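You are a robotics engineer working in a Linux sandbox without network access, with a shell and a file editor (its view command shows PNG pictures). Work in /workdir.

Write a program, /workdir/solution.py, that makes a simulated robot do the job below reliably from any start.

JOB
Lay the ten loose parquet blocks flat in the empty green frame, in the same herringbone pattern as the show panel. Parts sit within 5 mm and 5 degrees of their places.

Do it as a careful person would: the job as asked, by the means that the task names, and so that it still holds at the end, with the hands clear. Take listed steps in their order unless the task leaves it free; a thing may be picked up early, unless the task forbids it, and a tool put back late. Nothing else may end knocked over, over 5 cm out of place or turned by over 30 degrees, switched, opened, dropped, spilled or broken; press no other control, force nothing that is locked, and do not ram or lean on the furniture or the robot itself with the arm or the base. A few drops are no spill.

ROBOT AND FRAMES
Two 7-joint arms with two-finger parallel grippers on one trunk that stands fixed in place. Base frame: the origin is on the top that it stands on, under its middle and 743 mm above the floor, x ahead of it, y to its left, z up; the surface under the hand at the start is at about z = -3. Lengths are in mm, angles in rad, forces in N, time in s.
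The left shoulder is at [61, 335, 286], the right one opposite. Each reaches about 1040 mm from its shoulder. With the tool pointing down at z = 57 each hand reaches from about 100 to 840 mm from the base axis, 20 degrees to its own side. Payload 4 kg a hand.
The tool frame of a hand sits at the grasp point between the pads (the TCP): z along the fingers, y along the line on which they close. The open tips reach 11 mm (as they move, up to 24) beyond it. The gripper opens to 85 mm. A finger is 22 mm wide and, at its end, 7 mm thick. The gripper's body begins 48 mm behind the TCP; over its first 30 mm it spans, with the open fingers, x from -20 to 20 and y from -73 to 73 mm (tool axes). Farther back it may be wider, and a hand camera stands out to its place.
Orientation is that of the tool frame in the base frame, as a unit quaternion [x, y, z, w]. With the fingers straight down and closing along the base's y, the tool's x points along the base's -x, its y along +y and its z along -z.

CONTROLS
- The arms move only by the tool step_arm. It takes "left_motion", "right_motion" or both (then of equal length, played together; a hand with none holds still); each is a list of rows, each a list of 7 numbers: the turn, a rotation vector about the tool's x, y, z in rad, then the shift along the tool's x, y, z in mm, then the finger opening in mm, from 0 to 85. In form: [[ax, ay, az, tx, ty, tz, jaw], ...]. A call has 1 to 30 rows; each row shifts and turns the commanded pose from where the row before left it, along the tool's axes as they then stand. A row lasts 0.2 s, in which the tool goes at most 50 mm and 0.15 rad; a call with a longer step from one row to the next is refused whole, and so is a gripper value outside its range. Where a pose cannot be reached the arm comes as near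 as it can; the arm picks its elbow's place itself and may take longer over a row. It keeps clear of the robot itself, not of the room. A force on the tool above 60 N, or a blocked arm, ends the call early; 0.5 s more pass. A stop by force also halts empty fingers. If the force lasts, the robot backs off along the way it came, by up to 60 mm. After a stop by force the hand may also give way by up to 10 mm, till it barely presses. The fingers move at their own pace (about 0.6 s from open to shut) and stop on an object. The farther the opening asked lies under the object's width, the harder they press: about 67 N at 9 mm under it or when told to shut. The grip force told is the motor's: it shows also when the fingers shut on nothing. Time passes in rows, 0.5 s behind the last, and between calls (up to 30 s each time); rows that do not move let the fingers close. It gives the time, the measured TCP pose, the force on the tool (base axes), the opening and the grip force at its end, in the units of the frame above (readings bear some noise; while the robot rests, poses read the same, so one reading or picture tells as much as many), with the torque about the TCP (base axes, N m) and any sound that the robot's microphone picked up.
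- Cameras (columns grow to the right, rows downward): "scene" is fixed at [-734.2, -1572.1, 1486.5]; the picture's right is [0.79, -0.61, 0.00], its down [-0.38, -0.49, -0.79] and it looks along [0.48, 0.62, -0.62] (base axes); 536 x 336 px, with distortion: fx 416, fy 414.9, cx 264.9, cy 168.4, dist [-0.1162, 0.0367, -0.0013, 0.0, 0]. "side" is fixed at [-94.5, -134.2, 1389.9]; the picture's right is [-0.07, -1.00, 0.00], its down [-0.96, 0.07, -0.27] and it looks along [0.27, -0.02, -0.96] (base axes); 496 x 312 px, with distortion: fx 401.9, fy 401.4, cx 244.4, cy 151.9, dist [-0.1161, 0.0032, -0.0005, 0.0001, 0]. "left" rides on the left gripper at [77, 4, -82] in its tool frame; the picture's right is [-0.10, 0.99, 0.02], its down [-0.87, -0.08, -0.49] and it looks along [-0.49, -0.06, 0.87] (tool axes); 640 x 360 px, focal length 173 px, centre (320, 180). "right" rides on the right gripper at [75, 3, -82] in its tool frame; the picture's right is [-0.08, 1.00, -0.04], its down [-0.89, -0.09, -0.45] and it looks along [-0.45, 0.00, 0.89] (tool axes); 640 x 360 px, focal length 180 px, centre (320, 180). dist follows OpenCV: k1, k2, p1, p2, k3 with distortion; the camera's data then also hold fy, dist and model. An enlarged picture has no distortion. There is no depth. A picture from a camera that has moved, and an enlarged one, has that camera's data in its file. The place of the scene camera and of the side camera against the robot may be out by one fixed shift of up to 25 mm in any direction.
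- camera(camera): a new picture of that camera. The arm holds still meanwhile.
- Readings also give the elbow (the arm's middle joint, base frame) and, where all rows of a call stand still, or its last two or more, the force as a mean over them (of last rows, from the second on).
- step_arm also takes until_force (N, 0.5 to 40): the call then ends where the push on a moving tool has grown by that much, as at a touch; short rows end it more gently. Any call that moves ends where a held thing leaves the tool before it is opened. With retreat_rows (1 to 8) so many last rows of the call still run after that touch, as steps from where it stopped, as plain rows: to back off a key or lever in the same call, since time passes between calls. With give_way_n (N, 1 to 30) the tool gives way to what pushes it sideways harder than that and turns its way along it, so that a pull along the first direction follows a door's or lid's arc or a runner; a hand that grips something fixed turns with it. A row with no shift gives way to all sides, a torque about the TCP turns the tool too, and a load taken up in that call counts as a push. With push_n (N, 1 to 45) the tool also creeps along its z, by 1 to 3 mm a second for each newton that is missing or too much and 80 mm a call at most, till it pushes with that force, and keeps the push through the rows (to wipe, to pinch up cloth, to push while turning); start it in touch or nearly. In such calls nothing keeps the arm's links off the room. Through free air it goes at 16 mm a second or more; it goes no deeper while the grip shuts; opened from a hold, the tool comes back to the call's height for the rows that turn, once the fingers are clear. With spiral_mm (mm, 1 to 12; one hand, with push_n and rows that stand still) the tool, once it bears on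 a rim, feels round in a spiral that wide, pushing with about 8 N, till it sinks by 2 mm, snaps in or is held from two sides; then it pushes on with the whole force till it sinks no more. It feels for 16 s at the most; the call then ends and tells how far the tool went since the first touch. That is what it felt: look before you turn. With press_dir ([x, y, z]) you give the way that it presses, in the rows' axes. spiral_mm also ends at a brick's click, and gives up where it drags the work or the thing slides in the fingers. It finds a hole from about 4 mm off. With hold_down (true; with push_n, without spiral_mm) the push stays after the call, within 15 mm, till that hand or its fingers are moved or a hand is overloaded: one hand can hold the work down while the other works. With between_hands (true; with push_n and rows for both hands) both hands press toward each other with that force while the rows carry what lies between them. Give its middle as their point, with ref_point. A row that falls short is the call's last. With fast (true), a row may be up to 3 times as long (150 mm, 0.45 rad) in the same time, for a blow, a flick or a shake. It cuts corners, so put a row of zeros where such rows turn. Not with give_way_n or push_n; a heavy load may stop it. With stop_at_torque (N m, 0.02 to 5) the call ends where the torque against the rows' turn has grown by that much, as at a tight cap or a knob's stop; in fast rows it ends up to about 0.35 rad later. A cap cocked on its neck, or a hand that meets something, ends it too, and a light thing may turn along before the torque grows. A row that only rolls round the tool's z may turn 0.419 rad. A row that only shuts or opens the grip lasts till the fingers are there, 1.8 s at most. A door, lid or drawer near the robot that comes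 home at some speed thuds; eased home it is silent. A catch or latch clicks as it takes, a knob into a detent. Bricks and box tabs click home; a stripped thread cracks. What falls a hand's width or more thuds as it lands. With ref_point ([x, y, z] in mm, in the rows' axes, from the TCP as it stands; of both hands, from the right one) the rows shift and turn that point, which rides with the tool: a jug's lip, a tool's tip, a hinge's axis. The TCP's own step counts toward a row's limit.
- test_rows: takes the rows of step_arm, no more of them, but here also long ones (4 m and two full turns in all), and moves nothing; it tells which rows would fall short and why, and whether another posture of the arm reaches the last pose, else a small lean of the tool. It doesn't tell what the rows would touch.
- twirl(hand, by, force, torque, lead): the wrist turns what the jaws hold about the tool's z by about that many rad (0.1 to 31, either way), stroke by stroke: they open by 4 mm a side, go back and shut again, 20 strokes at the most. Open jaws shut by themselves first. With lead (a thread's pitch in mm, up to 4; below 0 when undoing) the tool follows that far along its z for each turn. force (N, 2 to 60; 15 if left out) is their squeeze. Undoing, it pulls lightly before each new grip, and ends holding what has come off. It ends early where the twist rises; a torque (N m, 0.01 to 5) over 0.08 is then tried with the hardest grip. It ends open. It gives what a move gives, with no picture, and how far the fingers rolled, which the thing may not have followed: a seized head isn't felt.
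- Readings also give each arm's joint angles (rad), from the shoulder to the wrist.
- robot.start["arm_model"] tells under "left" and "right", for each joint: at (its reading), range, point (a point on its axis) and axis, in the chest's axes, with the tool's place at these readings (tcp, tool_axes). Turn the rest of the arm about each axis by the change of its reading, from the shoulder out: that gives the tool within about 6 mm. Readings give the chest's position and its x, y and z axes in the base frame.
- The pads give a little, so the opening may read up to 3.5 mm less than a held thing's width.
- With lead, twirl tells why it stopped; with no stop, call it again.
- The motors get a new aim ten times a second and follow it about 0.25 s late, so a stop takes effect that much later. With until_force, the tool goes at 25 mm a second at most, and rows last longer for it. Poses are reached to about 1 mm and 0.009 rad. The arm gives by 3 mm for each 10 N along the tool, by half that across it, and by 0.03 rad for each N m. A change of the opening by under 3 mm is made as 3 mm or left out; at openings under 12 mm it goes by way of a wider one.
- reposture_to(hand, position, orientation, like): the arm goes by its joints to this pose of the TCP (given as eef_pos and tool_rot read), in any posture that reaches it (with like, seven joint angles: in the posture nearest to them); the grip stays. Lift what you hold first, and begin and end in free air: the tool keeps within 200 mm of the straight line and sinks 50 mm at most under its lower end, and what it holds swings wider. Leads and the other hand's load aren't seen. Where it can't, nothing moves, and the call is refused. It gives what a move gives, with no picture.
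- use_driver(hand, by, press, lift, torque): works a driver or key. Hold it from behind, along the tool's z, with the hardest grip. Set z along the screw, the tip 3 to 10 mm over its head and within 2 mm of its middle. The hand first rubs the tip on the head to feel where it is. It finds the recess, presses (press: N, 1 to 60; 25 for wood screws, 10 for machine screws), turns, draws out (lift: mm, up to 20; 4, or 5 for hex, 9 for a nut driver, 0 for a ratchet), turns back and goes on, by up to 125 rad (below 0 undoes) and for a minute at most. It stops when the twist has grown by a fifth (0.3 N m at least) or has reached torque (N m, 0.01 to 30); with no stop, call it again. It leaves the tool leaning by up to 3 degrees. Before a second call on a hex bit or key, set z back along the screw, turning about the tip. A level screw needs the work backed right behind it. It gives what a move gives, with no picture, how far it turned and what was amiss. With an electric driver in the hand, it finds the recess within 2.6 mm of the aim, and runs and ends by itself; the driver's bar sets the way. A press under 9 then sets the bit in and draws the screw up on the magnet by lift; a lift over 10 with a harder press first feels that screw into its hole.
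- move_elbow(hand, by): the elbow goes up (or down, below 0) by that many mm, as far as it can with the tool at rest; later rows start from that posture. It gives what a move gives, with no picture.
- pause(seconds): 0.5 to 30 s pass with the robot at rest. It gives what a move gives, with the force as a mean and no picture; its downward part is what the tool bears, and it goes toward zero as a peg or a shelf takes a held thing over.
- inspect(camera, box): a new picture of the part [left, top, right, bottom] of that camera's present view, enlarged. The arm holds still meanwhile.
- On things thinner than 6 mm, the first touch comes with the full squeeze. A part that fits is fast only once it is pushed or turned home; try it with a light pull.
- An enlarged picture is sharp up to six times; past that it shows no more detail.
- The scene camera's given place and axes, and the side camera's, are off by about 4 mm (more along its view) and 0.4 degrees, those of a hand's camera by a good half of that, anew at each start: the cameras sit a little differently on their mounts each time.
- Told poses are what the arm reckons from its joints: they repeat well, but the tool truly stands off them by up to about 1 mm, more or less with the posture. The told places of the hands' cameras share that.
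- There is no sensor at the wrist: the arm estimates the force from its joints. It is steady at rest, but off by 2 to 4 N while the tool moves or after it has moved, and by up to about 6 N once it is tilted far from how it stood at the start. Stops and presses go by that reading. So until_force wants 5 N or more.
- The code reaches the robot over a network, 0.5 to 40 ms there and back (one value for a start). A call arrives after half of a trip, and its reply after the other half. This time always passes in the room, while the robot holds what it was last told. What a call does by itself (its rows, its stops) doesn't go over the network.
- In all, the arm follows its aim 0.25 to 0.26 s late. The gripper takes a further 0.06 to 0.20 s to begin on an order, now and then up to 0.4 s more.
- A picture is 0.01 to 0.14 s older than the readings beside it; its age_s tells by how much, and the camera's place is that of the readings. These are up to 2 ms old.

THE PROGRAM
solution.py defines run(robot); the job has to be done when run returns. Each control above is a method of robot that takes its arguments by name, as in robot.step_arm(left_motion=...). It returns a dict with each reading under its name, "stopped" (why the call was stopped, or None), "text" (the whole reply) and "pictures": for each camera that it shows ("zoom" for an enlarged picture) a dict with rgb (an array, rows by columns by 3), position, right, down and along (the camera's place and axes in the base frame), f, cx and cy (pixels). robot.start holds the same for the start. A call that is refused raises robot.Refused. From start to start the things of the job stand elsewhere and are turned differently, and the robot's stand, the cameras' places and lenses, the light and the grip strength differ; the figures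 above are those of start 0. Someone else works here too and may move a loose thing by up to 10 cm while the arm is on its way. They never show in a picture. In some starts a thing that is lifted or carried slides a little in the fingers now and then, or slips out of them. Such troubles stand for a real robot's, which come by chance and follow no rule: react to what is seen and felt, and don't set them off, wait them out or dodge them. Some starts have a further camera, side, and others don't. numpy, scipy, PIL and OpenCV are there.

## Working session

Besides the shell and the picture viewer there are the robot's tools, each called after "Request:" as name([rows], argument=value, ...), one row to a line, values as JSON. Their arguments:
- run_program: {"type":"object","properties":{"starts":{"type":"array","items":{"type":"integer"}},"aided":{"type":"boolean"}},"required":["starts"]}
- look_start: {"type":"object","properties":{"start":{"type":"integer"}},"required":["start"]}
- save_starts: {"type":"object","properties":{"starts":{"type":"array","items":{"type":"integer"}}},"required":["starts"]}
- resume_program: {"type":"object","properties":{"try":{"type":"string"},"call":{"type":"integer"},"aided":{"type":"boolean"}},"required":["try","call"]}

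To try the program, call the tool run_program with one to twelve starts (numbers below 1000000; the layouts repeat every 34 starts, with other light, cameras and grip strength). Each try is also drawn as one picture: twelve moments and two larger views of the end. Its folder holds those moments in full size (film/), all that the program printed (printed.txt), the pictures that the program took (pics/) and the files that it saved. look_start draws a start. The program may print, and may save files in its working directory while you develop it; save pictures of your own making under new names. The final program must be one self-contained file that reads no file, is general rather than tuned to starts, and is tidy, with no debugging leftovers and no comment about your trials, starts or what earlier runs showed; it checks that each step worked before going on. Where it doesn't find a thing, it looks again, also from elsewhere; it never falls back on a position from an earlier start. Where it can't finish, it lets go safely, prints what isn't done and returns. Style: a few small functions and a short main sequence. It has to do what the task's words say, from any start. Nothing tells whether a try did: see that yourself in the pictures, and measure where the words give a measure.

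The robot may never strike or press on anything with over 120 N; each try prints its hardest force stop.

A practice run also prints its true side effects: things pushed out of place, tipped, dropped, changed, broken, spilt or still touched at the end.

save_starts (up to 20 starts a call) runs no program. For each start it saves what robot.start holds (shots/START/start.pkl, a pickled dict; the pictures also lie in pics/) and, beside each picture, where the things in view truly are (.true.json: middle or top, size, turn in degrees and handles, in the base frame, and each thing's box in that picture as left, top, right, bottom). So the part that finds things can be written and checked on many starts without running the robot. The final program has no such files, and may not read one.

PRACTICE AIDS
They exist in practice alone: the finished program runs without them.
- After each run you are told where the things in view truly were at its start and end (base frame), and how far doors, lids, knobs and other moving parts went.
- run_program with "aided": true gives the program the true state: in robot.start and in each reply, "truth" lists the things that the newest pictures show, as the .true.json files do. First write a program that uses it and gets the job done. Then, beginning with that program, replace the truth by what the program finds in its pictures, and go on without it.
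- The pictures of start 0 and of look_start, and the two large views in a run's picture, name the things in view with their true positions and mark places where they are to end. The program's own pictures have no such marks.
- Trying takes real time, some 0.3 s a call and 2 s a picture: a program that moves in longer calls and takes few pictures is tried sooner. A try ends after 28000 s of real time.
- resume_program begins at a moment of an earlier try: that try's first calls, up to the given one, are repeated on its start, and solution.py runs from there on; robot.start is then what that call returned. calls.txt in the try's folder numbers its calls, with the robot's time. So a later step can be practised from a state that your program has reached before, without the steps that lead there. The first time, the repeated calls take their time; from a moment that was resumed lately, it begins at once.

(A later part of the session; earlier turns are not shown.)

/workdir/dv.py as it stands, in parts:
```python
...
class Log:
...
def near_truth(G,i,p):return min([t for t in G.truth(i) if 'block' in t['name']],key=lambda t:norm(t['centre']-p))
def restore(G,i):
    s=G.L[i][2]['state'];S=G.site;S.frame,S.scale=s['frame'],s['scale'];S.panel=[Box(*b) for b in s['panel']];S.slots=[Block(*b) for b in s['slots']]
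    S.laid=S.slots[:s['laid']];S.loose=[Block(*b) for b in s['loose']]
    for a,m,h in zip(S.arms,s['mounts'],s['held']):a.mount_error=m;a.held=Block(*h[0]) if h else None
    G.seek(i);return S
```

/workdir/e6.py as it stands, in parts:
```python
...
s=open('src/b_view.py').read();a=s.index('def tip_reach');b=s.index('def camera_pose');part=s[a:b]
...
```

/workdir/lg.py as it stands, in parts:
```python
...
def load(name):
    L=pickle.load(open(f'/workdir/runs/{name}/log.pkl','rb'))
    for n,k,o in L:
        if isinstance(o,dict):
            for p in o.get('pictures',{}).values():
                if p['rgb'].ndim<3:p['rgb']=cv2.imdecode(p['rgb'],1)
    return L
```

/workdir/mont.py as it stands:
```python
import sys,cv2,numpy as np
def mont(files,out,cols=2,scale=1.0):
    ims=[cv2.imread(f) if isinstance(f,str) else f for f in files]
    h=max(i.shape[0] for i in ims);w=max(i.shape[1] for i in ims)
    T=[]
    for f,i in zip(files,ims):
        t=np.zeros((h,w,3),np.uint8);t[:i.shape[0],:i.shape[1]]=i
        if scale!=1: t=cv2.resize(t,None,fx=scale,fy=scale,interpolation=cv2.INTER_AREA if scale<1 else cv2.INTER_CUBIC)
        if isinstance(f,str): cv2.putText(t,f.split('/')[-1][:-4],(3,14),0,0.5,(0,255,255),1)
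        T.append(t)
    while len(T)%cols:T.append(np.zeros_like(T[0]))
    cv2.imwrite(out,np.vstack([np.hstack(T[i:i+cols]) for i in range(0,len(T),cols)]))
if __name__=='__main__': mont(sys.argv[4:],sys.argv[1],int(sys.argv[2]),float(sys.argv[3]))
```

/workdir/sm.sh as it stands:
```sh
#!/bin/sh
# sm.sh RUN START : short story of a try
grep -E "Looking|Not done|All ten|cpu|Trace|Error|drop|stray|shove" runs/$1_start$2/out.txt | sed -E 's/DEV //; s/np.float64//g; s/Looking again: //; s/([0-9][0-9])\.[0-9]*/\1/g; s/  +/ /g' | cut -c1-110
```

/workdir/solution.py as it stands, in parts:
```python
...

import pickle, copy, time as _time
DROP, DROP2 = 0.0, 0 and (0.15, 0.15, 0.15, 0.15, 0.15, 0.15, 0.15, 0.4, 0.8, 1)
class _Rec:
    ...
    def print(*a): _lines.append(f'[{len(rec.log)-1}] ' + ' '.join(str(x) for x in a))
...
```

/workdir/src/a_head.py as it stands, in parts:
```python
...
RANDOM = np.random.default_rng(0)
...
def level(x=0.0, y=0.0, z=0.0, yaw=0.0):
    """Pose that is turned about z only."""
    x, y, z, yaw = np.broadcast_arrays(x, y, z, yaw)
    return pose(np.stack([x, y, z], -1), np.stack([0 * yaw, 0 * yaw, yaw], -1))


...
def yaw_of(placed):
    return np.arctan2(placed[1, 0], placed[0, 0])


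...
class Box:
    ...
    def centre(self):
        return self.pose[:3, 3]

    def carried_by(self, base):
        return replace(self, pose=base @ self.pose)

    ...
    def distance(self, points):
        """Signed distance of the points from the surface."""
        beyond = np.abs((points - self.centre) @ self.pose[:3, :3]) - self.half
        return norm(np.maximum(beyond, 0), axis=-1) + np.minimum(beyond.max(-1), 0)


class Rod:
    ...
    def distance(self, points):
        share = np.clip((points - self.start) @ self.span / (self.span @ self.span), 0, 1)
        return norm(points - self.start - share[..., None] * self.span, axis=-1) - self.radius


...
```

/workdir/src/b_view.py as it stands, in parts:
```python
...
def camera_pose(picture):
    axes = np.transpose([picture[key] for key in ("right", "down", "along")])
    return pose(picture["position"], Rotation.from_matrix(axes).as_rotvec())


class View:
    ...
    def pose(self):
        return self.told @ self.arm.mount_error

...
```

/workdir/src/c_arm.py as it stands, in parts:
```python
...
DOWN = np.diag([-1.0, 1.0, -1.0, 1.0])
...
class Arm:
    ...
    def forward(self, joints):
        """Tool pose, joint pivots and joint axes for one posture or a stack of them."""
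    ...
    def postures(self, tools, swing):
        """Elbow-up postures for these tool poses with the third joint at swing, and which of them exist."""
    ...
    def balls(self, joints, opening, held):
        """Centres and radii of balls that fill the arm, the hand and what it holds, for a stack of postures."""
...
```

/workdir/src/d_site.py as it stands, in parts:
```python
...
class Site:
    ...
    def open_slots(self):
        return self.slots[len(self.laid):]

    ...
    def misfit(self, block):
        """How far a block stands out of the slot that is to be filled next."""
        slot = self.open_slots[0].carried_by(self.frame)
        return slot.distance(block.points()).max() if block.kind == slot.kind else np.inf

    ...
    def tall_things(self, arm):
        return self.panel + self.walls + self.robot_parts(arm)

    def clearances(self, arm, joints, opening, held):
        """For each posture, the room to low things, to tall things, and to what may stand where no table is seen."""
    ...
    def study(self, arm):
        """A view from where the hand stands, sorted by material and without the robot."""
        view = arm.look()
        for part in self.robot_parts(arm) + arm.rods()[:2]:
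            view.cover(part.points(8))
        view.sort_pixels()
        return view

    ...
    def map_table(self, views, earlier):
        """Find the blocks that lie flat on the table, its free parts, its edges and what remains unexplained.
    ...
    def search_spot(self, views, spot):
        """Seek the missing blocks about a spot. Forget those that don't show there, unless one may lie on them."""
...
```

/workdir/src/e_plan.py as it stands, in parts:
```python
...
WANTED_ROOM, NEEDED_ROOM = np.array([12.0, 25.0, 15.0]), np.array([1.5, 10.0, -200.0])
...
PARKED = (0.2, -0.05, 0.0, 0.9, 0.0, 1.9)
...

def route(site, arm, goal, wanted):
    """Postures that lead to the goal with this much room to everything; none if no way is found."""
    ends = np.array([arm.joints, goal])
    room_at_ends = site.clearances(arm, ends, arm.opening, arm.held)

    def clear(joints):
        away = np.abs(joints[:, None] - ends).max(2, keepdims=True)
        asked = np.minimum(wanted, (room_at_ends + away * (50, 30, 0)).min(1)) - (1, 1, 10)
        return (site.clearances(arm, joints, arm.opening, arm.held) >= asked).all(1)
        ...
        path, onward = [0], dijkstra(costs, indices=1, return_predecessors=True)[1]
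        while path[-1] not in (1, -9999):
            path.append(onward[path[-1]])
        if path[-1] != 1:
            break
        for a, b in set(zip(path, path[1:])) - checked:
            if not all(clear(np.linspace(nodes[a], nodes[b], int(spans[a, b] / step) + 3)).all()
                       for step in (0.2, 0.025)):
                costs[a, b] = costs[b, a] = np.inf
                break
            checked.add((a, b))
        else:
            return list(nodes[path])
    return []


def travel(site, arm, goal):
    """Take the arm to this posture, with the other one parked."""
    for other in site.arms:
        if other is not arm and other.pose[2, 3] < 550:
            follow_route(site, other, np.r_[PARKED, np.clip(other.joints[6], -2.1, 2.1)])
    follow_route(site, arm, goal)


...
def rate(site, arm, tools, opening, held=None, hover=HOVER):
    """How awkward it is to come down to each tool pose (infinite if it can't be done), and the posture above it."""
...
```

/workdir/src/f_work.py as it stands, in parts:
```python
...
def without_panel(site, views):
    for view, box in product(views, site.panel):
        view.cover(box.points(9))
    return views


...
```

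```bash
cd /workdir && for s in 34016 20409 13604 37421 23810; do echo == $s; ./sm.sh 020 $s; done; cat runs/020_start10203/out.txt | cut -c1-160
```

```text
== 34016
[30] stray [ 661 -262] 2 [0.95, 0.61] 0.95 (2, False) False [ 650 -282 5.66] [ 0.01 -0.01]
[153] shove right [ 656 -282 38] [-10 -54 0. ]
[158] shoved [ 650 -336 41] [-0.7, -0.8, 10] None
[179] no clear way was found for the right arm
[211] stray [ 622 -376] 4 [0.76, 0.4] 0.76 (2, False) False [ 644 -335 3.63] [ 0.01 -0.02]
[211] shove right [ 651 -335 38] [ 20 -18 0. ]
[218] shoved [ 672 -352 41] [-4.0, 2.1, 10] None
[241] stray [ 672 -354] 2 [0.93, 0.73] 0.93 (2, False) False [ 666 -352 9.37] [-0.04 -0.02]
[241] shove right [ 666 -351 43] [27 -5.24 0. ]
[246] shoved [ 695 -356 39] [-3.4, 0.6, 11] None
[322] shove right [101 19 38] [ 50 -21 0. ]
[327] shoved [149 -1.8 41] [-4.3, 0.3, 9.5] None
[369] something is in the way of a block
[407] a block is not where it was
[524] All ten blocks are laid as the panel shows.
[524] cpu 168
== 20409
[174] a block slipped out of the right hand
[198] stray [280 -73] 4 [0.94, 0.5] 0.94 (2, False) False [279 -73 12] [-0.01 -0.02]
[198] shove left [279 -73 47] [-13 15 0. ]
[203] shoved [268 -62 49] [3.1, -3.8, 9.0] None
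[228] stray [266 -58] 4 [0.94, 0.67] 0.94 (2, False) False [269 -65 13] [0. 0.01]
[228] shove left [269 -66 48] [54 4.77 0. ]
[233] shoved [320 -62 49] [-7.1, -0.2, 12] None
[257] stray [323 -60] 4 [0.96, 0.7] 0.96 (2, False) False [320 -61 14] [-0. 0.01]
[368] something is in the way of a block
[469] All ten blocks are laid as the panel shows.
[469] cpu 112
== 13604
[35] stray [ 703 -265] 4 [0.2, 0.53] 0.2 (3, True) False [ 816 -382 9.98] [0.02 0.08]
[44] stray [ 700 -184] 4 [0.34, 0.24] 0.0 (3, True) False [ 811 -113 5.81] [0.1 0.09]
[54] stray [ 25 473] 4 [1.0, 0.87] 1.0 (3, True) False [ 5.09 452 3.51] [-0.01 -0.01]
[95] a block slipped out of the left hand
[262] a block slipped out of the right hand
[287] stray [398 294] 4 [0.88, 0.94] 0.94 (3, True) True [435 307 17] [0. 0.15]
[287] shove left [401 305 64] [65 4.84 0. ]
[292] shoved [466 309 53] [-0.1, 0.5, 0.3] None
[318] stray [467 308] 4 [0.98, 0.84] 0.98 (3, True) False [457 310 9.64] [ 0.01 -0.23]
[318] shove left [454 310 43] [ 1.13 27 0. ]
[323] shoved [456 319 45] [1.2, -0.4, 1.8] stopped in row 7 (left hand): the force on the tool passed its limi
[421] something is in the way of a block
[423] a block slipped out of the right hand
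[471] shove left [452 310 39] [-13 24 0. ]
[476] shoved [441 334 40] [-1.2, -3.0, 10] None
[501] shove left [434 328 39] [-13 24 0. ]
[506] shoved [423 350 40] [1.9, -4.2, 8.5] None
[532] shove left [423 350 39] [ 24 -14 0. ]
[537] shoved [449 336 40] [0.0, 1.1, 11] None
[562] shove left [443 336 38] [-24 14 0. ]
[567] shoved [423 348 42] [2.6, -1.3, 8.1] None
[652] All ten blocks are laid as the panel shows.
[652] cpu 199
== 37421
[144] a block slipped out of the left hand
[168] stray [465 308] 4 [0.98, 0.71] 0.98 (2, False) False [463 294 30] [0.17 0.05]
[331] shove right [620 4.26 42] [ 19 -51 0. ]
[337] shoved [641 -43 46] [-1.5, 3.4, 10] None
[403] All ten blocks are laid as the panel shows.
[403] cpu 80
== 23810
[53] no clear way was found for the right arm
[317] All ten blocks are laid as the panel shows.
[317] cpu 58
[24] Looking again: the pattern could not be read
[45] Looking again: the pattern could not be read
[66] DEV wall 0.38
[66] DEV wall 0.42
[66] DEV wall 1.31
[66] DEV Traceback (most recent call last):
  File "solution.py", line 1479, in work
    survey(site, attempt)
    ~~~~~~^^^^^^^^^^^^^^^
  File "solution.py", line 1459, in survey
    find_blocks(site, get_bearings(site, attempt))
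    ~~~~~~~~~~~^^^^^^^^^^^^^^^^^^^^^^^^^^^^^^^^^^^
  File "solution.py", line 1199, in find_blocks
    site.map_table(without_panel(site, views), earlier)
    ~~~~~~~~~~~~~~^^^^^^^^^^^^^^^^^^^^^^^^^^^^^^^^^^^^^
  File "solution.py", line 869, in map_table
    self.from_edge, self.walls = plan.signed_depth(top), self.walls or find_walls(views, plan.points[top])
                                                                       ~~~~~~~~~~^^^^^^^^^^^^^^^^^^^^^^^^^
  File "solution.py", line 471, in find_walls
    print("DEV wall", np.percentile(warmth[warmth != 0], 25).round(2))
                      ~~~~~~~~~~~~~^^^^^^^^^^^^^^^^^^^^^^^^^
    return _quantile_unchecked(
        a, q, axis, out, overwrite_input, method, keepdims, weights)
    return _ureduce(a,
                    func=_quantile_ureduce_func,
    ...<5 lines>...
                    overwrite_input=overwrite_input,
                    method=method)
    r = func(a, **kwargs)
    result = _quantile(arr,
                       quantiles=q,
    ...<2 lines>...
                       out=out,
                       weights=wgt)
    slices_having_nans = np.isnan(arr[-1, ...])
                                  ~~~^^^^^^^^^
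IndexError: index -1 is out of bounds for axis 0 with size 0

[66] Looking again: index -1 is out of bounds for axis 0 with size 0
[66] Traceback (most recent call last):
  File "solution.py", line 1557, in run
    try: _run(rec)
         ~~~~^^^^^
  File "solution.py", line 1509, in run
    if work(site):
       ~~~~^^^^^^
  File "solution.py", line 1479, in work
    survey(site, attempt)
    ~~~~~~^^^^^^^^^^^^^^^
  File "solution.py", line 1459, in survey
    find_blocks(site, get_bearings(site, attempt))
                      ~~~~~~~~~~~~^^^^^^^^^^^^^^^
  File "solution.py", line 1181, in get_bearings
    for view in look_around(site, attempt):
                ~~~~~~~~~~~^^^^^^^^^^^^^^^
  File "solution.py", line 1156, in look_around
    travel(site, arm, np.r_[HEADINGS[attempt % len(HEADINGS)], LOOKOUT, roll])
    ~~~~~~^^^^^^^^^^^^^^^^^^^^^^^^^^^^^^^^^^^^^^^^^^^^^^^^^^^^^^^^^^^^^^^^^^^^
  File "solution.py", line 996, in travel
    follow_route(site, arm, goal)
    ~~~~~~~~~~~~^^^^^^^^^^^^^^^^^
  File "solution.py", line 1000, in follow_route
    path = route(site, arm, goal, WANTED_ROOM) or route(site, arm, goal, (WANTED_ROOM + NEEDED_ROOM) / 2)
           ~~~~~^^^^^^^^^^^^^^^^^^^^^^^^^^^^^^
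  File "solution.py", line 962, in route
    room_at_ends = site.clearances(arm, ends, arm.opening, arm.held)
  File "solution.py", line 824, in clearances
    unknown = np.minimum(self.plan.lookup(self.from_edge, centres),
                         ~~~~~~~~~~~~~~~~^^^^^^^^^^^^^^^^^^^^^^^^^
  File "solution.py", line 444, in lookup
    cells = np.clip(((points[..., :2] - self.corner) / self.step).round().astype(int), 0, len(image) - 1)
                                                                                          ~~~^^^^^^^
TypeError: object of type 'NoneType' has no len()

[66] cpu 36
```

```bash
cd /workdir
cat lg.py ed.py; cat > rp.py <<'E'
# replay(name, stop): run that try's own solution.py against its log until call `stop` is requested; returns namespace, site, frames
import pickle,sys,numpy as np
from lg import load
class Stop(BaseException):pass
def replay(name,stop,hook=None):
    L=load(name);src=open(f'/workdir/runs/{name}/solution.py').read().split('import pickle, copy')[0]
    import types
    m=types.ModuleType('sol');sys.modules['sol']=m;ns=m.__dict__;exec(compile(src,'sol','exec'),ns);ns['print']=lambda *a:None
    class Rb:
        class Refused(Exception):pass
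        start=L[0][2];i=0
        def __getattr__(s,n):
            if n.startswith('__'):raise AttributeError(n)
            def call(**kw):
                if s.i>=stop:raise Stop
                s.i+=1;assert L[s.i][0]==n,(s.i,n,L[s.i][0])
                if isinstance(L[s.i][2],str):raise s.Refused(L[s.i][2])
                return L[s.i][2]
            return call
    r=Rb();site=ns['Site'](r)
    if hook:hook(ns,site,r)
    try:ns['work'](site)
    except Stop:pass
    return ns,site,L
def dump(site,f,extra=None):
    rs=[a.robot for a in site.arms];rd=[a.reading for a in site.arms]
    for a in site.arms:a.robot=None;a.reading={k:v for k,v in a.reading.items() if k!='pictures'}
    pickle.dump((site,extra),open(f,'wb'))
    for a,r,d in zip(site.arms,rs,rd):a.robot=r;a.reading=d
def undump(f,ns):
    class U(pickle.Unpickler):
        def find_class(s,m,n):return ns[n] if m=='sol' else super().find_class(m,n)
    return U(open(f,'rb')).load()
E
cat > t60.py <<'E'
from rp import *
name,stop=sys.argv[1],int(sys.argv[2])
def hook(ns,site,r):
    old=ns['follow_route']
    def fr(site,arm,goal):
        try:old(site,arm,goal)
        except ns['Setback'] as e:
            if 'no clear' in str(e):
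                print(r.i,arm.name,arm.joints,goal.round(2));dump(site,f'site_{name}_{r.i}.pkl',(arm.name,goal))
            raise
    ns['follow_route']=fr
replay(name,stop,hook)
E
(python3 t60.py 020_start23810 54 &  python3 t60.py 020_start34016 180; wait); ls site_*
```

```text
import pickle,cv2,numpy as np
def load(name):
    L=pickle.load(open(f'/workdir/runs/{name}/log.pkl','rb'))
    for n,k,o in L:
        if isinstance(o,dict):
            for p in o.get('pictures',{}).values():
                if p['rgb'].ndim<3:p['rgb']=cv2.imdecode(p['rgb'],1)
    return L
import re
def sub(f,a,b):
    s=open('src/'+f).read();assert s.count(a)>=1,(f,a);open('src/'+f,'w').write(s.replace(a,b))
def fn(f,name,new):
    L=open('src/'+f).read().split('\n');i=[k for k,l in enumerate(L) if re.match(r' *(def|class) '+name+r'[(:]',l)];assert len(i)==1,(name,i);i=i[0]
    ind=len(L[i])-len(L[i].lstrip());j=i+1
    while j<len(L) and (not L[j].strip() or len(L[j])-len(L[j].lstrip())>ind):j+=1
    while not L[j-1].strip():j-=1
    new=new.strip('\n').split('\n') if new.strip() else []
    if not new:
        while j<len(L)-1 and not L[j].strip():j+=1
    open('src/'+f,'w').write('\n'.join(L[:i]+new+L[j:]))
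53 right [ 1.073  1.044 -0.01   0.89  -0.063  1.365 -0.354] [2.68 0.48 0.   2.44 0.72 0.69 0.28]
179 right [ 0.223  0.845 -0.009  1.131  0.367  1.267 -0.353] [ 0.02  1.11  0.5   0.6  -0.36  1.83 -2.88]
site_020_start23810_53.pkl
site_020_start34016_179.pkl
```

```bash
cd /workdir && cat > t61.py <<'E'
exec(open('dv.py').read())
from rp import undump
for f in sys.argv[1:]:
    site,(n,goal)=undump(f,globals());arm=site.arms[n=='right']
    ends=np.array([arm.joints,goal]);print(f,arm.forward(ends)[0][:,:3,3],arm.limits)
    print(site.clearances(arm,ends,arm.opening,arm.held))
    c,r=arm.balls(ends,arm.opening,None)
    for k,t in enumerate(site.tall_things(arm)):print(k,type(t).__name__,(t.distance(c)-r).min(1),(t.distance(c)-r).argmin(1))
    t0=time.time();print([len(route(site,arm,goal,WANTED_ROOM)) for _ in range(6)],[len(route(site,arm,goal,(WANTED_ROOM+NEEDED_ROOM)/2)) for _ in range(6)],time.time()-t0)
    for z in (40,120,220,330):
        q,e=arm.postures(level(z=z)@arm.forward(ends)[0],ends[:,2]);print(z,e,q[1],site.clearances(arm,q,arm.opening,None)[1])
E
python3 t61.py site_020*; grep -n "DEV loose" runs/020_start23810/out.txt | head; grep "DEV loose" runs/020_start34016/out.txt | head -12
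```

```text
site_020_start23810_53.pkl [[ 328.77  217.27   81.  ]
 [ -36.1  -139.62   86.98]] [[-3.   -2.15 -3.    0.25 -3.   -1.99 -3.  ]
 [ 3.    2.15  3.    2.48  3.    1.99  3.  ]]
[[ 35.18  58.37 177.59]
 [ 52.11  55.27  49.2 ]]
0 Box [243.2  328.86] [10 13]
1 Box [289.18 392.53] [34 23]
2 Box [242.22 343.82] [10 13]
3 Box [276.78 356.32] [10 13]
4 Box [ 504.02 1112.99] [26  0]
5 Box [288.52 316.62] [34 34]
6 Rod [297.33  60.51] [34  0]
7 Box [262.4   55.27] [34 10]
8 Rod [210.83  78.37] [33 10]
9 Rod [175.82 382.16] [23 10]
10 Box [198.6  387.95] [13 10]
11 Rod [201.36 408.85] [30 10]
12 Rod [313.89 486.14] [37 35]
13 Rod [ 88.02 540.56] [39 35]
14 Rod [58.37 58.39] [34 34]
15 Box [313.   126.47] [34 23]
[0, 0, 0, 0, 0, 0] [0, 0, 0, 0, 0, 0] 11.844999551773071
40 [ True  True] [2.68 0.34 0.   2.4  0.6  0.83 0.44] [91.58 58.39 49.2 ]
120 [ True  True] [2.68 0.12 0.   2.28 0.48 1.13 0.66] [171.26  58.4   49.2 ]
220 [False  True] [ 2.68 -0.05  0.    2.06  0.43  1.48  0.83] [271.11  58.03  49.2 ]
330 [False  True] [ 2.68 -0.12  0.    1.76  0.45  1.81  0.99] [381.03  58.41  49.2 ]
site_020_start34016_179.pkl [[ 648.27 -299.55  150.78]
 [ 637.03 -399.57  151.78]] [[-3.   -2.15 -3.    0.25 -3.   -1.99 -3.  ]
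 [ 3.    2.15  3.    2.48  3.    1.99  3.  ]]
[[128.24  16.23  45.39]
 [142.47  12.66   2.49]]
0 Box [123.08 139.52] [13  0]
1 Box [29.78 36.69] [13  6]
2 Box [25.41 52.92] [28 10]
3 Box [16.23 31.62] [11 10]
4 Box [101.61  12.66] [34 23]
5 Box [412.42 363.47] [26 40]
6 Rod [392.77 394.05] [34 34]
7 Box [358.31 359.64] [34 34]
8 Rod [324.82 353.08] [34 34]
9 Rod [548.92 573.24] [34 34]
10 Box [649.88 654.18] [34 34]
11 Rod [540.36 569.54] [34 34]
12 Rod [541.8  657.09] [35 32]
13 Rod [375.28 467.92] [37 35]
14 Rod [58.42 58.44] [34 34]
15 Box [338.56 307.85] [34 34]
[0, 4, 4, 0, 0, 4] [4, 0, 3, 0, 4, 3] 6.525389671325684
40 [ True  True] [ 0.    1.1   0.5   0.5  -0.36  1.94 -2.9 ] [182.52  13.1   14.  ]
120 [ True False] [-0.03  1.06  0.5   0.31 -0.37  2.15 -2.93] [256.99  13.86  17.  ]
220 [ True False] [-0.08  1.03  0.5   0.1  -0.41  2.37 -2.97] [300.34  13.59  14.  ]
330 [False False] [-0.08  0.92  0.5   0.1  -0.39  2.48 -2.95] [314.94  13.16  17.  ]
5:[24] DEV loose 10 laid 0 {} None
18:[69] DEV loose 9 laid 1 {} [328.  217.8]
19:[77] DEV loose 9 laid 1 {} None
[24] DEV loose 9 laid 0 {(2, False): 1} [ 499. -412.]
[24] DEV loose 9 laid 0 {(2, False): 1} [ 418. -403.]
[24] DEV loose 9 laid 0 {(2, False): 1} [1006. -367.]
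[24] DEV loose 9 laid 0 {(2, False): 1} [ 661. -262.]
[30] DEV loose 10 laid 0 {} None
[175] DEV loose 4 laid 5 {(2, False): 1} [ 648.6 -335.7]
[179] DEV loose 4 laid 5 {(2, False): 1} [ 601. -400.]
[195] DEV loose 4 laid 5 {(2, False): 1} [ 648.4 -299.5]
[198] DEV loose 4 laid 5 {(2, False): 1} [ 484. -400.]
[198] DEV loose 4 laid 5 {(2, False): 1} [ 403. -397.]
[198] DEV loose 4 laid 5 {(2, False): 1} [ 622. -376.]
[211] DEV loose 5 laid 5 {} None
```

```bash
cd /workdir && wc -l runs/019_start34016/calls.txt; sed -n '1,5p' runs/019_start34016/calls.txt | cut -c1-200; grep -n -i -B3 -A3 "refus" runs/019_start34016/calls.txt | cut -c1-170 | head -40; ls runs/019_start34016/pics | wc -l
```

```text
703 runs/019_start34016/calls.txt
1 1.4 s step_arm
2 2.8 s step_arm
3 5.8 s reposture_to
4 8.1 s reposture_to
5 8.8 s step_arm
450
```

View /workdir/runs/019_start34016/film.png

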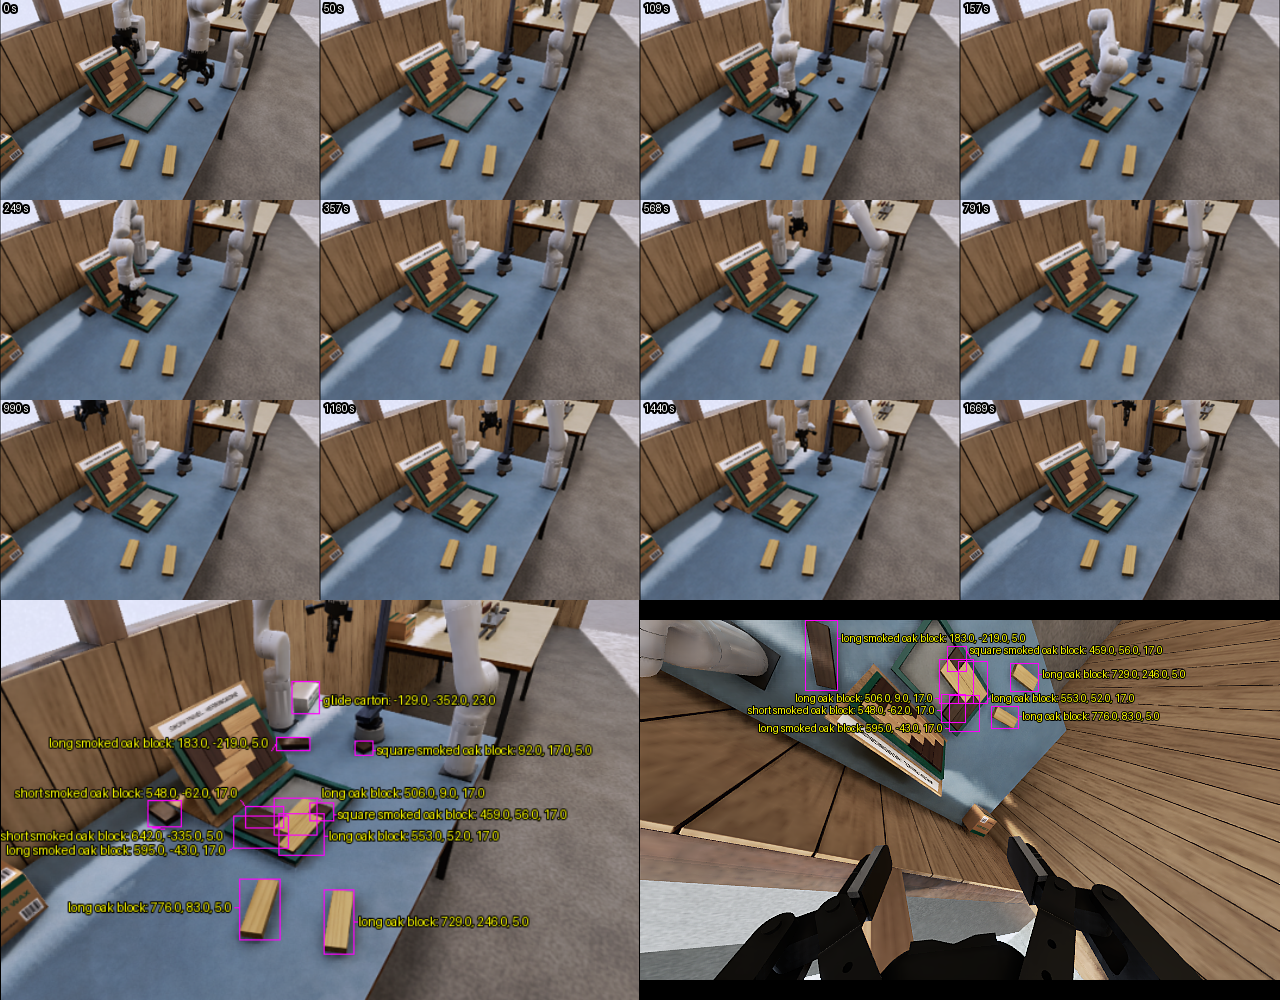

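```bash
cd /workdir && cat > t62.py <<'E'
exec(open('dv.py').read())
G=Log('020_start20409')
for i in (198,228):
    S=restore(G,i);j=[k for k in G.pics if k>i][0]
    slot=S.open_slots[0].carried_by(S.frame);print(i,'laid',len(S.laid),slot.kind,slot.centre,np.degrees(yaw_of(slot.pose)))
    t=near_truth(G,i,np.array([270,-65,15]));print(t)
E
python3 t62.py; tail -150 runs/019_start20409/calls.txt | awk '{printf "%s:%s ", $1, substr($4,1,3)} END{print ""}' | cut -c1-1500; ls runs/019_start20409/pics | tail -60 | tr '\n' ' '
```

```text
198 laid 5 (2, False) [268.62 -60.27  14.79] 2.610408646921746
{'name': 'short smoked oak block', 'centre': [280.0, -74.0, 15.0], 'size': [97.0, 48.0, 22.0], 'yaw': 4.0, 'tilt': 0, 'foot_top_z': [3.0, 26.0]}
228 laid 5 (2, False) [268.72 -60.45  14.79] 2.6374075817188594
{'name': 'short smoked oak block', 'centre': [270.0, -66.0, 15.0], 'size': [97.0, 48.0, 22.0], 'yaw': 4.0, 'tilt': 0, 'foot_top_z': [3.0, 26.0]}
642:rep 643:ste 644:ste 645:ste 646:ste 647:rep 648:ste 649:cam 650:ste 651:cam 652:ste 653:cam 654:rep 655:rep 656:ste 657:cam 658:ste 659:cam 660:ste 661:cam 662:rep 663:rep 664:rep 665:cam 666:rep 667:cam 668:rep 669:cam 670:rep 671:cam 672:ste 673:rep 674:ste 675:ste 676:ste 677:ste 678:rep 679:ste 680:cam 681:ste 682:cam 683:ste 684:cam 685:rep 686:rep 687:ste 688:cam 689:ste 690:cam 691:ste 692:cam 693:rep 694:rep 695:rep 696:cam 697:rep 698:cam 699:rep 700:cam 701:rep 702:cam 703:ste 704:rep 705:ste 706:ste 707:ste 708:ste 709:rep 710:ste 711:cam 712:ste 713:cam 714:ste 715:cam 716:rep 717:rep 718:ste 719:cam 720:ste 721:cam 722:ste 723:cam 724:rep 725:cam 726:rep 727:cam 728:rep 729:cam 730:rep 731:cam 732:ste 733:rep 734:ste 735:ste 736:ste 737:ste 738:rep 739:ste 740:cam 741:ste 742:cam 743:ste 744:cam 745:rep 746:rep 747:ste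 748:cam 749:ste 750:cam 751:ste 752:cam 753:rep 754:cam 755:rep 756:cam 757:rep 758:cam 759:rep 760:cam 761:ste 762:rep 763:ste 764:ste 765:ste 766:ste 767:rep 768:ste 769:cam 770:ste 771:cam 772:ste 773:cam 774:rep 775:rep 776:ste 777:cam 778:ste 779:cam 780:ste 781:cam 782:rep 783:rep 784:rep 785:cam 786:rep 787:cam 788:rep 789:cam 790:rep 791:cam 
768_left.json 768_left.png 770_left.json 770_left.png 772_left.json 772_left.png 776_right.json 776_right.png 778_right.json 778_right.png 780_right.json 780_right.png 783_right.json 783_right.png 785_right.json 785_right.png 787_right.json 787_right.png 789_right.json 789_right.png 798_right.json 798_right.png 800_right.json 800_right.png 802_right.json 802_right.png 806_left.json 806_left.png 808_left.json 808_left.png 810_left.json 810_left.png 813_left.json 813_left.png 815_left.json 815_left.png 817_left.json 817_left.png 819_left.json 819_left.png 828_left.json 828_left.png 830_left.json 830_left.png 832_left.json 832_left.png 836_right.json 836_right.png 838_right.json 838_right.png 840_right.json 840_right.png 844_left.json 844_left.png 847_left.json 847_left.png 849_left.json 849_left.png 851_left.json 851_left.png 
```

```bash
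cd /workdir && ls runs/019_start20409/pics | grep png | sort -n | tail -32 | tr '\n' ' '; cd runs/019_start20409/pics; python3 ../../../mont.py /workdir/v/a.png 2 1 $(ls *.png | sort -n | tail -4)
```

```text
757_left.png 759_left.png 768_left.png 770_left.png 772_left.png 776_right.png 778_right.png 780_right.png 783_right.png 785_right.png 787_right.png 789_right.png 798_right.png 800_right.png 802_right.png 806_left.png 808_left.png 810_left.png 813_left.png 815_left.png 817_left.png 819_left.png 828_left.png 830_left.png 832_left.png 836_right.png 838_right.png 840_right.png 844_left.png 847_left.png 849_left.png 851_left.png 
```

View /workdir/v/a.png

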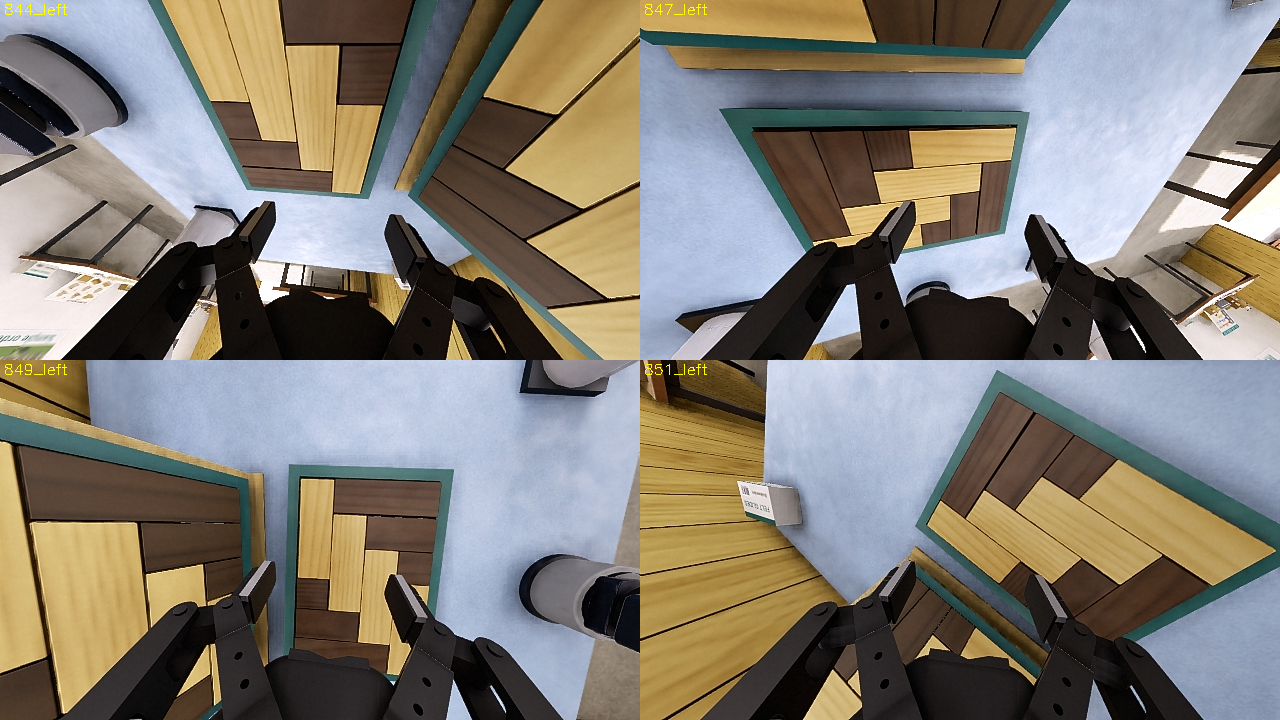

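```bash
cd /workdir && cat runs/019_start20409/pics/851_left.json | cut -c1-400; cat >> dv.py <<'E'
import json
def file_view(S,f,opening=85.0):
    d=json.load(open(f[:-4]+'.json'));p=dict(d);p['rgb']=cv2.imread(f)[...,::-1].copy();h='right' if 'right' in os.path.basename(f) else 'left';a=S.arms[h=='right']
    T=camera_pose(p)@inv(a.camera);q,e=a.postures(T[None],0.0)
    a.reading=dict(a.reading);a.reading.update({h+'_eef_pos':T[:3,3],h+'_tool_rot':Rotation.from_matrix(T[:3,:3]).as_quat(),h+'_opening':opening,h+'_joint angles':q[0]})
    a.robot.camera=lambda camera:{'pictures':{h:p}};v=S.study(a);v.raw=p['rgb'];return v
E
cat > t63.py <<'E'
exec(open('dv.py').read())
G=Log('020_start20409');S=restore(G,G.pics[-1]);S.laid=S.slots[:9]
slot=S.open_slots[0].carried_by(S.frame);print(slot.kind,slot.centre,np.degrees(yaw_of(slot.pose)))
fs=sorted(glob.glob('runs/019_start20409/pics/*.png'),key=lambda f:int(os.path.basename(f).split('_')[0]))
for k in range(0,80,10):
    V=[file_view(S,f) for f in fs[len(fs)-k-10:len(fs)-k]];S.loose=[]
    S.map_table(without_panel(S,V[:6]),[])
    S.search_spot(without_panel(S,V[6:]),slot.centre[:2]);print(os.path.basename(fs[-k-1]),[(S.misfit(b).round(1),np.degrees(yaw_of(b.pose)).round(1)) for b in S.loose])
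E
python3 t63.py 2>&1 | grep -v wall | sed 's/np.float64//g'
```

```text
{"position": [300.4, -31.4, 242.1], "right": [-0.5605, 0.742, -0.3678], "down": [0.7247, 0.6544, 0.2158], "along": [0.4008, -0.1456, -0.9045], "f": 156.1, "cx": 320.0, "cy": 180.0, "age_s": 0.038}
(3, True) [391.23 -55.03  14.79] -87.30774294467452
DEV stray [391.23 -55.03] 4 [(0.98), (0.53)] 0.98 (3, True) False [390.28 -55.31  12.62] [-0.01 -0.02]
851_left.png [((4.1), (93.5))]
DEV stray [391.23 -55.03] 4 [(0.92), (0.64)] 0.92 (3, True) False [382.8  -58.02  24.52] [-0.01  0.57]
819_left.png [((22.7), (93.4))]
DEV stray [391.23 -55.03] 4 [(0.88), (0.5)] 0.88 (3, True) False [382.81 -58.18  26.37] [-0.01 -0.58]
789_right.png [((24.3), (-86.8))]
DEV stray [391.23 -55.03] 4 [(0.92), (0.62)] 0.92 (3, True) False [384.52 -56.01  23.87] [ 0.01 -0.53]
759_left.png [((21.3), (-86.7))]
DEV stray [391.23 -55.03] 4 [(0.86), (0.74)] 0.86 (3, True) False [385.1  -55.42  24.06] [-0.02  0.52]
727_left.png [((21.3), (93.1))]
DEV stray [391.23 -55.03] 4 [(0.91), (0.68)] 0.91 (3, True) False [385.   -55.31  23.92] [-0.02  0.52]
694_left.png [((21.3), (93.1))]
DEV stray [391.23 -55.03] 4 [(0.87), (0.56)] 0.87 (3, True) False [379.41 -57.04  25.82] [ 0.02 -0.63]
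662_left.png [((24.9), (-86.9))]
DEV stray [391.23 -55.03] 4 [(0.92), (0.6)] 0.92 (3, True) False [381.7  -55.77  24.65] [-0.01 -0.57]
630_left.png [((22.2), (-86.7))]
```

```bash
cd /workdir && cat > t64.py <<'E'
exec(open('dv.py').read())
G=Log(sys.argv[1])
for i in range(int(sys.argv[2]),int(sys.argv[3])):
    n,k,o=G.L[i]
    if n!='step_arm' and n!='reposture_to':continue
    h=k.get('hand') or ('left' if 'left_motion' in k else 'right');r=k.get(h+'_motion',[[0]*7])
    print(i,n[:4],h,len(r),{a:b for a,b in k.items() if a in('push_n','until_force')},o[h+'_eef_pos'],Rotation.from_quat(o[h+'_tool_rot']).as_matrix()[:,1:].T.ravel(),o[h+'_force'],o[h+'_opening'],o['stopped'])
    if o['stopped'] and len(sys.argv)>4:print(o['text'][:900])
E
python3 t64.py 020_start13604 319 325 v | cut -c1-420 | grep -v "^right_\|^chest\|elbow\|angles\|_rot\|_opening\|grip_f"; python3 t64.py 020_start13604 288 294 | cut -c1-220
```

```text
319 step left 1 {} [467.2, 307.9, 157.5] [-0.    1.    0.01  0.    0.01 -1.  ] [-0.1, 1.3, 0.4] 23.6 None
320 repo left 1 {} [454.9, 309.6, 117.2] [-0.  1.  0.  0.  0. -1.] [1.4, -1.1, 1.1] 23.6 None
321 step left 12 {'until_force': 10} [454.6, 309.5, 61.4] [ 0.  1.  0.  0.  0. -1.] [0.6, 1.6, 1.1] 23.6 None
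322 step left 19 {'until_force': 7} [455.3, 309.1, 43.9] [ 0.    1.   -0.    0.01 -0.   -1.  ] [1.5, -0.4, 0.3] 23.6 stopped in row 18 (left hand): the force on the tool changed by as much as was asked; the commanded pose now lies on the row's line, as far along as the tool got
time: 648.5
left_eef_pos: [455.3, 309.1, 43.9]
left_force: [1.5, -0.4, 0.3]
left_wrist_torque: [-0.07, 0.18, 0.08]
left joints allow a turn about the tool's z of: [1.047, -6.283]
stopped in row 18 (left hand): the force on the tool changed by as much as was asked; the commanded pose now lies on the ro
323 step left 14 {'push_n': 10} [456.7, 319.6, 45.7] [ 0.    1.   -0.    0.02 -0.   -1.  ] [1.2, -0.4, 1.8] 23.6 stopped in row 7 (left hand): the force on the tool passed its limit at 60 N (the readings are from after the stop); the commanded pose is now the measured one
time: 650.3
left_eef_pos: [456.7, 319.6, 45.7]
left_force: [1.2, -0.4, 1.8]
left_wrist_torque: [0.01, 0.01, 0.09]
left joints allow a turn about the tool's z of: [1.047, -6.283]
stops so far: 1, the hardest at 60 N
stopped in row 7 (left hand): the force on the tool passed its limit at 60 N (the
324 step left 2 {} [456.3, 319.3, 102.6] [ 0.    1.   -0.    0.02 -0.   -1.  ] [0.4, 0.9, 0.1] 23.6 None
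288 step left 1 {} [398.5, 294.6, 157.2] [-0.5   0.86  0.    0.    0.   -1.  ] [-2.0, -0.5, 0.9] 24.3 None
289 repo left 1 {} [400.9, 304.6, 138.6] [-0.  1. -0. -0. -0. -1.] [-0.3, 0.2, -0.1] 24.3 None
290 step left 12 {'until_force': 10} [400.6, 304.5, 82.1] [-0.  1. -0.  0.  0. -1.] [1.4, 0.1, 1.8] 24.3 None
291 step left 19 {'until_force': 7} [401.1, 304.7, 54.0] [-0.  1. -0.  0.  0. -1.] [-1.4, 0.1, -0.8] 24.3 None
292 step left 22 {'until_force': 15} [466.6, 309.4, 53.8] [-0.  1. -0.  0. -0. -1.] [-0.1, 0.5, 0.3] 24.3 None
293 step left 2 {} [467.3, 308.6, 111.8] [-0.  1. -0.  0.  0. -1.] [0.8, 0.4, -1.3] 24.3 None
```

```bash
cd /workdir
cat > b_route.py <<'E'
exec(open('dv.py').read())
from rp import undump
if len(sys.argv)>1:exec(open(sys.argv[1]).read())
res=[]
for f in sorted(glob.glob('site_020*')):
    site,(n,goal)=undump(f,globals());arm=site.arms[n=='right'];rng=np.random.default_rng(1)
    cases=[(arm.joints,goal)]*3
    x,y,yaw,a,b=rng.uniform((-150,-600,0,-.4,-.4),(850,500,6.28,.4,.4),(1500,5)).T
    tools=level(x,y,site.table)@pose(rotvec=np.c_[a,b,0*a])@level(z=50,yaw=yaw)@DOWN
    c,h=rate(site,arm,tools,arm.opening);hard=h[np.isfinite(c)&((c>2)|(np.abs(h[:,0])>1.7))];easy=h[c<1]
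    cases+=[(easy[k],hard[k]) for k in range(16)]+[(hard[k+16],hard[k+24]) for k in range(8)]
    out=[];t0=time.process_time()
    for s,g in cases:
        arm.reading[n+'_joint angles']=s
        out.append(len(route(site,arm,g,WANTED_ROOM)))
    print(''.join(map(str,out)),out.count(0),round(time.process_time()-t0))
E
cat > var1.py <<'E'
def waypoints(arm, start, goal):
    direct = np.linspace(start, goal, 5)
    lifted = (level(z=(40, 120, 220, 330))[:, None] @ arm.forward(direct)[0]).reshape(-1, 4, 4)
    above = np.vstack([direct, np.clip(arm.postures(lifted, np.tile(direct[:, 2], 4))[0], *arm.limits)])
    headings, radii = RANDOM.uniform(-2.4, 2.4, 100), RANDOM.uniform(250, 700, 100)
    spots = level(*arm.shoulder[:2], RANDOM.choice((110, 110, 250, 400), 100), headings) @ level(radii) @ DOWN
    about = arm.postures(spots, 0.0)[0]
    about[:, 6] = np.clip(RANDOM.choice(direct[:, 6], 100) + RANDOM.normal(0, 0.5, 100), *arm.limits[:, 6])
    drawn_in = RANDOM.choice(np.vstack([above[::5], above[4::5]]), 80)
    drawn_in[:, 1:6] += RANDOM.choice((0, 0, 0.3, 1), (80, 1)) * (PARKED[1:] - drawn_in[:, 1:6])
    drawn_in[:, 0] += RANDOM.choice((0, 0.3, 1), 80) * RANDOM.normal(size=80)
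    nodes = np.vstack([above, about, drawn_in])
    return nodes[((nodes >= arm.limits[0]) & (nodes <= arm.limits[1])).all(1)]
src=open('src/e_plan.py').read();src=src[src.index('def route'):src.index('def travel')]
exec(src.replace("                costs[a, b] = costs[b, a] = np.inf\n","                costs[a, b] = costs[b, a] = np.inf\n                costs[[a, b]] += 0.3\n"))
E
(python3 b_route.py > o0.txt & python3 b_route.py var1.py > o1.txt; wait); cat o0.txt o1.txt
```

```text
000032022222300334023000200 13 16
004204232302023333322403002 8 13
040032022222300333023000200 12 14
444203232332023433322403402 4 13
```

```bash
cd /workdir && cat > t65.py <<'E'
exec(open('b_route.py').read().replace("        out.append(len(route(site,arm,g,WANTED_ROOM)))","""        out.append(len(route(site,arm,g,WANTED_ROOM)))
        if not out[-1]:
            e=np.array([s,g]);print(arm.forward(e)[0][:,:2,3].round().ravel(),e[:,0],e[:,2],site.clearances(arm,e,arm.opening,None).round().ravel(),len(route(site,arm,g,(WANTED_ROOM+NEEDED_ROOM)/2)))"""))
E
python3 t65.py var1.py
```

```text
[ 329.  217.  -36. -140.] [1.07 2.68] [-0.01  0.  ] [ 35.  58. 178.  52.  55.  49.] 4
[ 329.  217.  -36. -140.] [1.07 2.68] [-0.01  0.  ] [ 35.  58. 178.  52.  55.  49.] 0
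[ 329.  217.  -36. -140.] [1.07 2.68] [-0.01  0.  ] [ 35.  58. 178.  52.  55.  49.] 4
[372. -24. -70. 326.] [0.79 1.81] [0. 0.] [ 65.  58. 210.  78.  18. -94.] 0
[ 133.  193.  -94. -508.] [ 1.5  -2.26] [0. 0.] [  71.   30.  127.   79.   58. -152.] 0
[ 492.   50.  -75. -537.] [ 0.93 -2.  ] [0. 0.] [  52.   58.  215.   79.   58. -147.] 0
[-130.  140. -121. -544.] [ 1.74 -2.49] [0. 0.] [  78.   30.    3.   86.   58. -141.] 0
[ -73.  204.  -94. -183.] [1.76 2.36] [0. 0.] [ 86.  48.  -2.  65.  58. 109.] 0
[-140.   81.   -3. -585.] [ 1.73 -2.56] [-0.5 -0.5] [  78.   18.  -41.   78.   58. -111.] 0
[ 386.   -3.  -58. -480.] [ 0.72 -2.28] [0. 0.] [  65.   58.  215.   83.   58. -146.] 0
[-112. -159.  -55.  305.] [2.8  1.71] [ 0.  -0.5] [ 58.  58.  16.  75.  39. -86.] 0
[ 309.    4. -133. -189.] [0.99 2.46] [0. 0.] [ 63.  58. 235.  71.  58. 103.] 0
[ 285.  -66.    4. -539.] [ 0.72 -2.06] [0. 0.] [ 62.  58. 224.  81.  58. -86.] 0
000032022222300333023000200 13 34
[521. 254. -70. 326.] [0.92 1.81] [0. 0.] [85. 58. 87. 83. 14. -1.] 0
[ 323.   85.  -94. -183.] [0.89 2.36] [0. 0.] [ 58.  58. 123.  93.  58. -26.] 0
[ 475.   -6. -149. -302.] [0.68 2.72] [ 0.  -0.5] [  58.   58.  159.   84.   58. -167.] 0
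[ 628.   29. -123. -189.] [0.46 2.58] [ 0.  -0.5] [  62.   58.  138.   74.   58. -140.] 0
444203232332023433422403302 4 19
```

```bash
cd /workdir && cat > var1.py <<'E'
def waypoints(arm, start, goal):
    """Postures that a route may pass: the direct way at several heights, its ends swung round, and upright ones."""
    direct = np.linspace(start, goal, 5)
    lifted = (level(z=(40, 120, 220, 330))[:, None] @ arm.forward(direct)[0]).reshape(-1, 4, 4)
    above = np.vstack([direct, arm.postures(lifted, np.tile(direct[:, 2], 4))[0]])
    swung = RANDOM.choice(np.vstack([above[::5], above[4::5]]), 80)
    swung[:, 0] = np.r_[RANDOM.choice(direct[:, 0], 40), RANDOM.normal(swung[40:, 0], 0.4)]
    headings, radii = RANDOM.normal(RANDOM.choice(direct[:, 0], 100), 0.7) * arm.axes[0, 2], np.geomspace(200, 700, 100)
    spots = level(*arm.shoulder[:2], RANDOM.choice((110, 110, 250, 400), 100), headings) @ level(radii) @ DOWN
    upright = arm.postures(spots, 0.0)[0]
    upright[:, 6] = RANDOM.normal(RANDOM.choice(direct[:, 6], 100), 0.5)
    return np.clip(np.vstack([above, swung, upright]), *arm.limits)
src=open('src/e_plan.py').read();src=src[src.index('def route'):src.index('def travel')]
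exec(src.replace("                costs[a, b] = costs[b, a] = np.inf\n","                costs[a, b] = costs[b, a] = np.inf\n                costs[[a, b]] += 0.3\n"))
E
sed 's/+= 0.3/+= 0.0/' var1.py > var2.py
(python3 b_route.py var2.py > o0.txt & python3 t65.py var1.py > o1.txt; wait); cat o0.txt o1.txt
```

```text
000002022222300333023000200 14 17
044200232302023433322003302 8 15
[ 329.  217.  -36. -140.] [1.07 2.68] [-0.01  0.  ] [ 35.  58. 178.  52.  55.  49.] 4
[ 329.  217.  -36. -140.] [1.07 2.68] [-0.01  0.  ] [ 35.  58. 178.  52.  55.  49.] 3
[372. -24. -70. 326.] [0.79 1.81] [0. 0.] [ 65.  58. 210.  78.  18. -94.] 0
[ 178. -153.  -95.  313.] [0.81 1.76] [ 0.  -0.5] [  71.   58.  231.   82.   18. -127.] 3
[ 133.  193.  -94. -508.] [ 1.5  -2.26] [0. 0.] [  71.   30.  127.   79.   58. -152.] 0
[ 492.   50.  -75. -537.] [ 0.93 -2.  ] [0. 0.] [  52.   58.  215.   79.   58. -147.] 0
[-130.  140. -121. -544.] [ 1.74 -2.49] [0. 0.] [  78.   30.    3.   86.   58. -141.] 0
[ -73.  204.  -94. -183.] [1.76 2.36] [0. 0.] [ 86.  48.  -2.  65.  58. 109.] 0
[-140.   81.   -3. -585.] [ 1.73 -2.56] [-0.5 -0.5] [  78.   18.  -41.   78.   58. -111.] 0
[ 386.   -3.  -58. -480.] [ 0.72 -2.28] [0. 0.] [  65.   58.  215.   83.   58. -146.] 0
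[-112. -159.  -55.  305.] [2.8  1.71] [ 0.  -0.5] [ 58.  58.  16.  75.  39. -86.] 0
[ 309.    4. -133. -189.] [0.99 2.46] [0. 0.] [ 63.  58. 235.  71.  58. 103.] 3
[ 285.  -66.    4. -539.] [ 0.72 -2.06] [0. 0.] [ 62.  58. 224.  81.  58. -86.] 0
400002022222300333023000200 13 37
[521. 254. -70. 326.] [0.92 1.81] [0. 0.] [85. 58. 87. 83. 14. -1.] 4
[ 323.   85.  -94. -183.] [0.89 2.36] [0. 0.] [ 58.  58. 123.  93.  58. -26.] 0
[-87. 236. 240. 225.] [1.76 1.21] [-0.5 -0.5] [ 77.  26. -14.  79.  14.  18.] 4
[ 475.   -6. -149. -302.] [0.68 2.72] [ 0.  -0.5] [  58.   58.  159.   84.   58. -167.] 3
[-55. 305.  81. 146.] [1.71 1.61] [-0.5  0. ] [ 79.  39.  -9.  91.  14. 114.] 4
[ 628.   29. -123. -189.] [0.46 2.58] [ 0.  -0.5] [  62.   58.  138.   74.   58. -140.] 3
444203232332023433322003002 6 16
```

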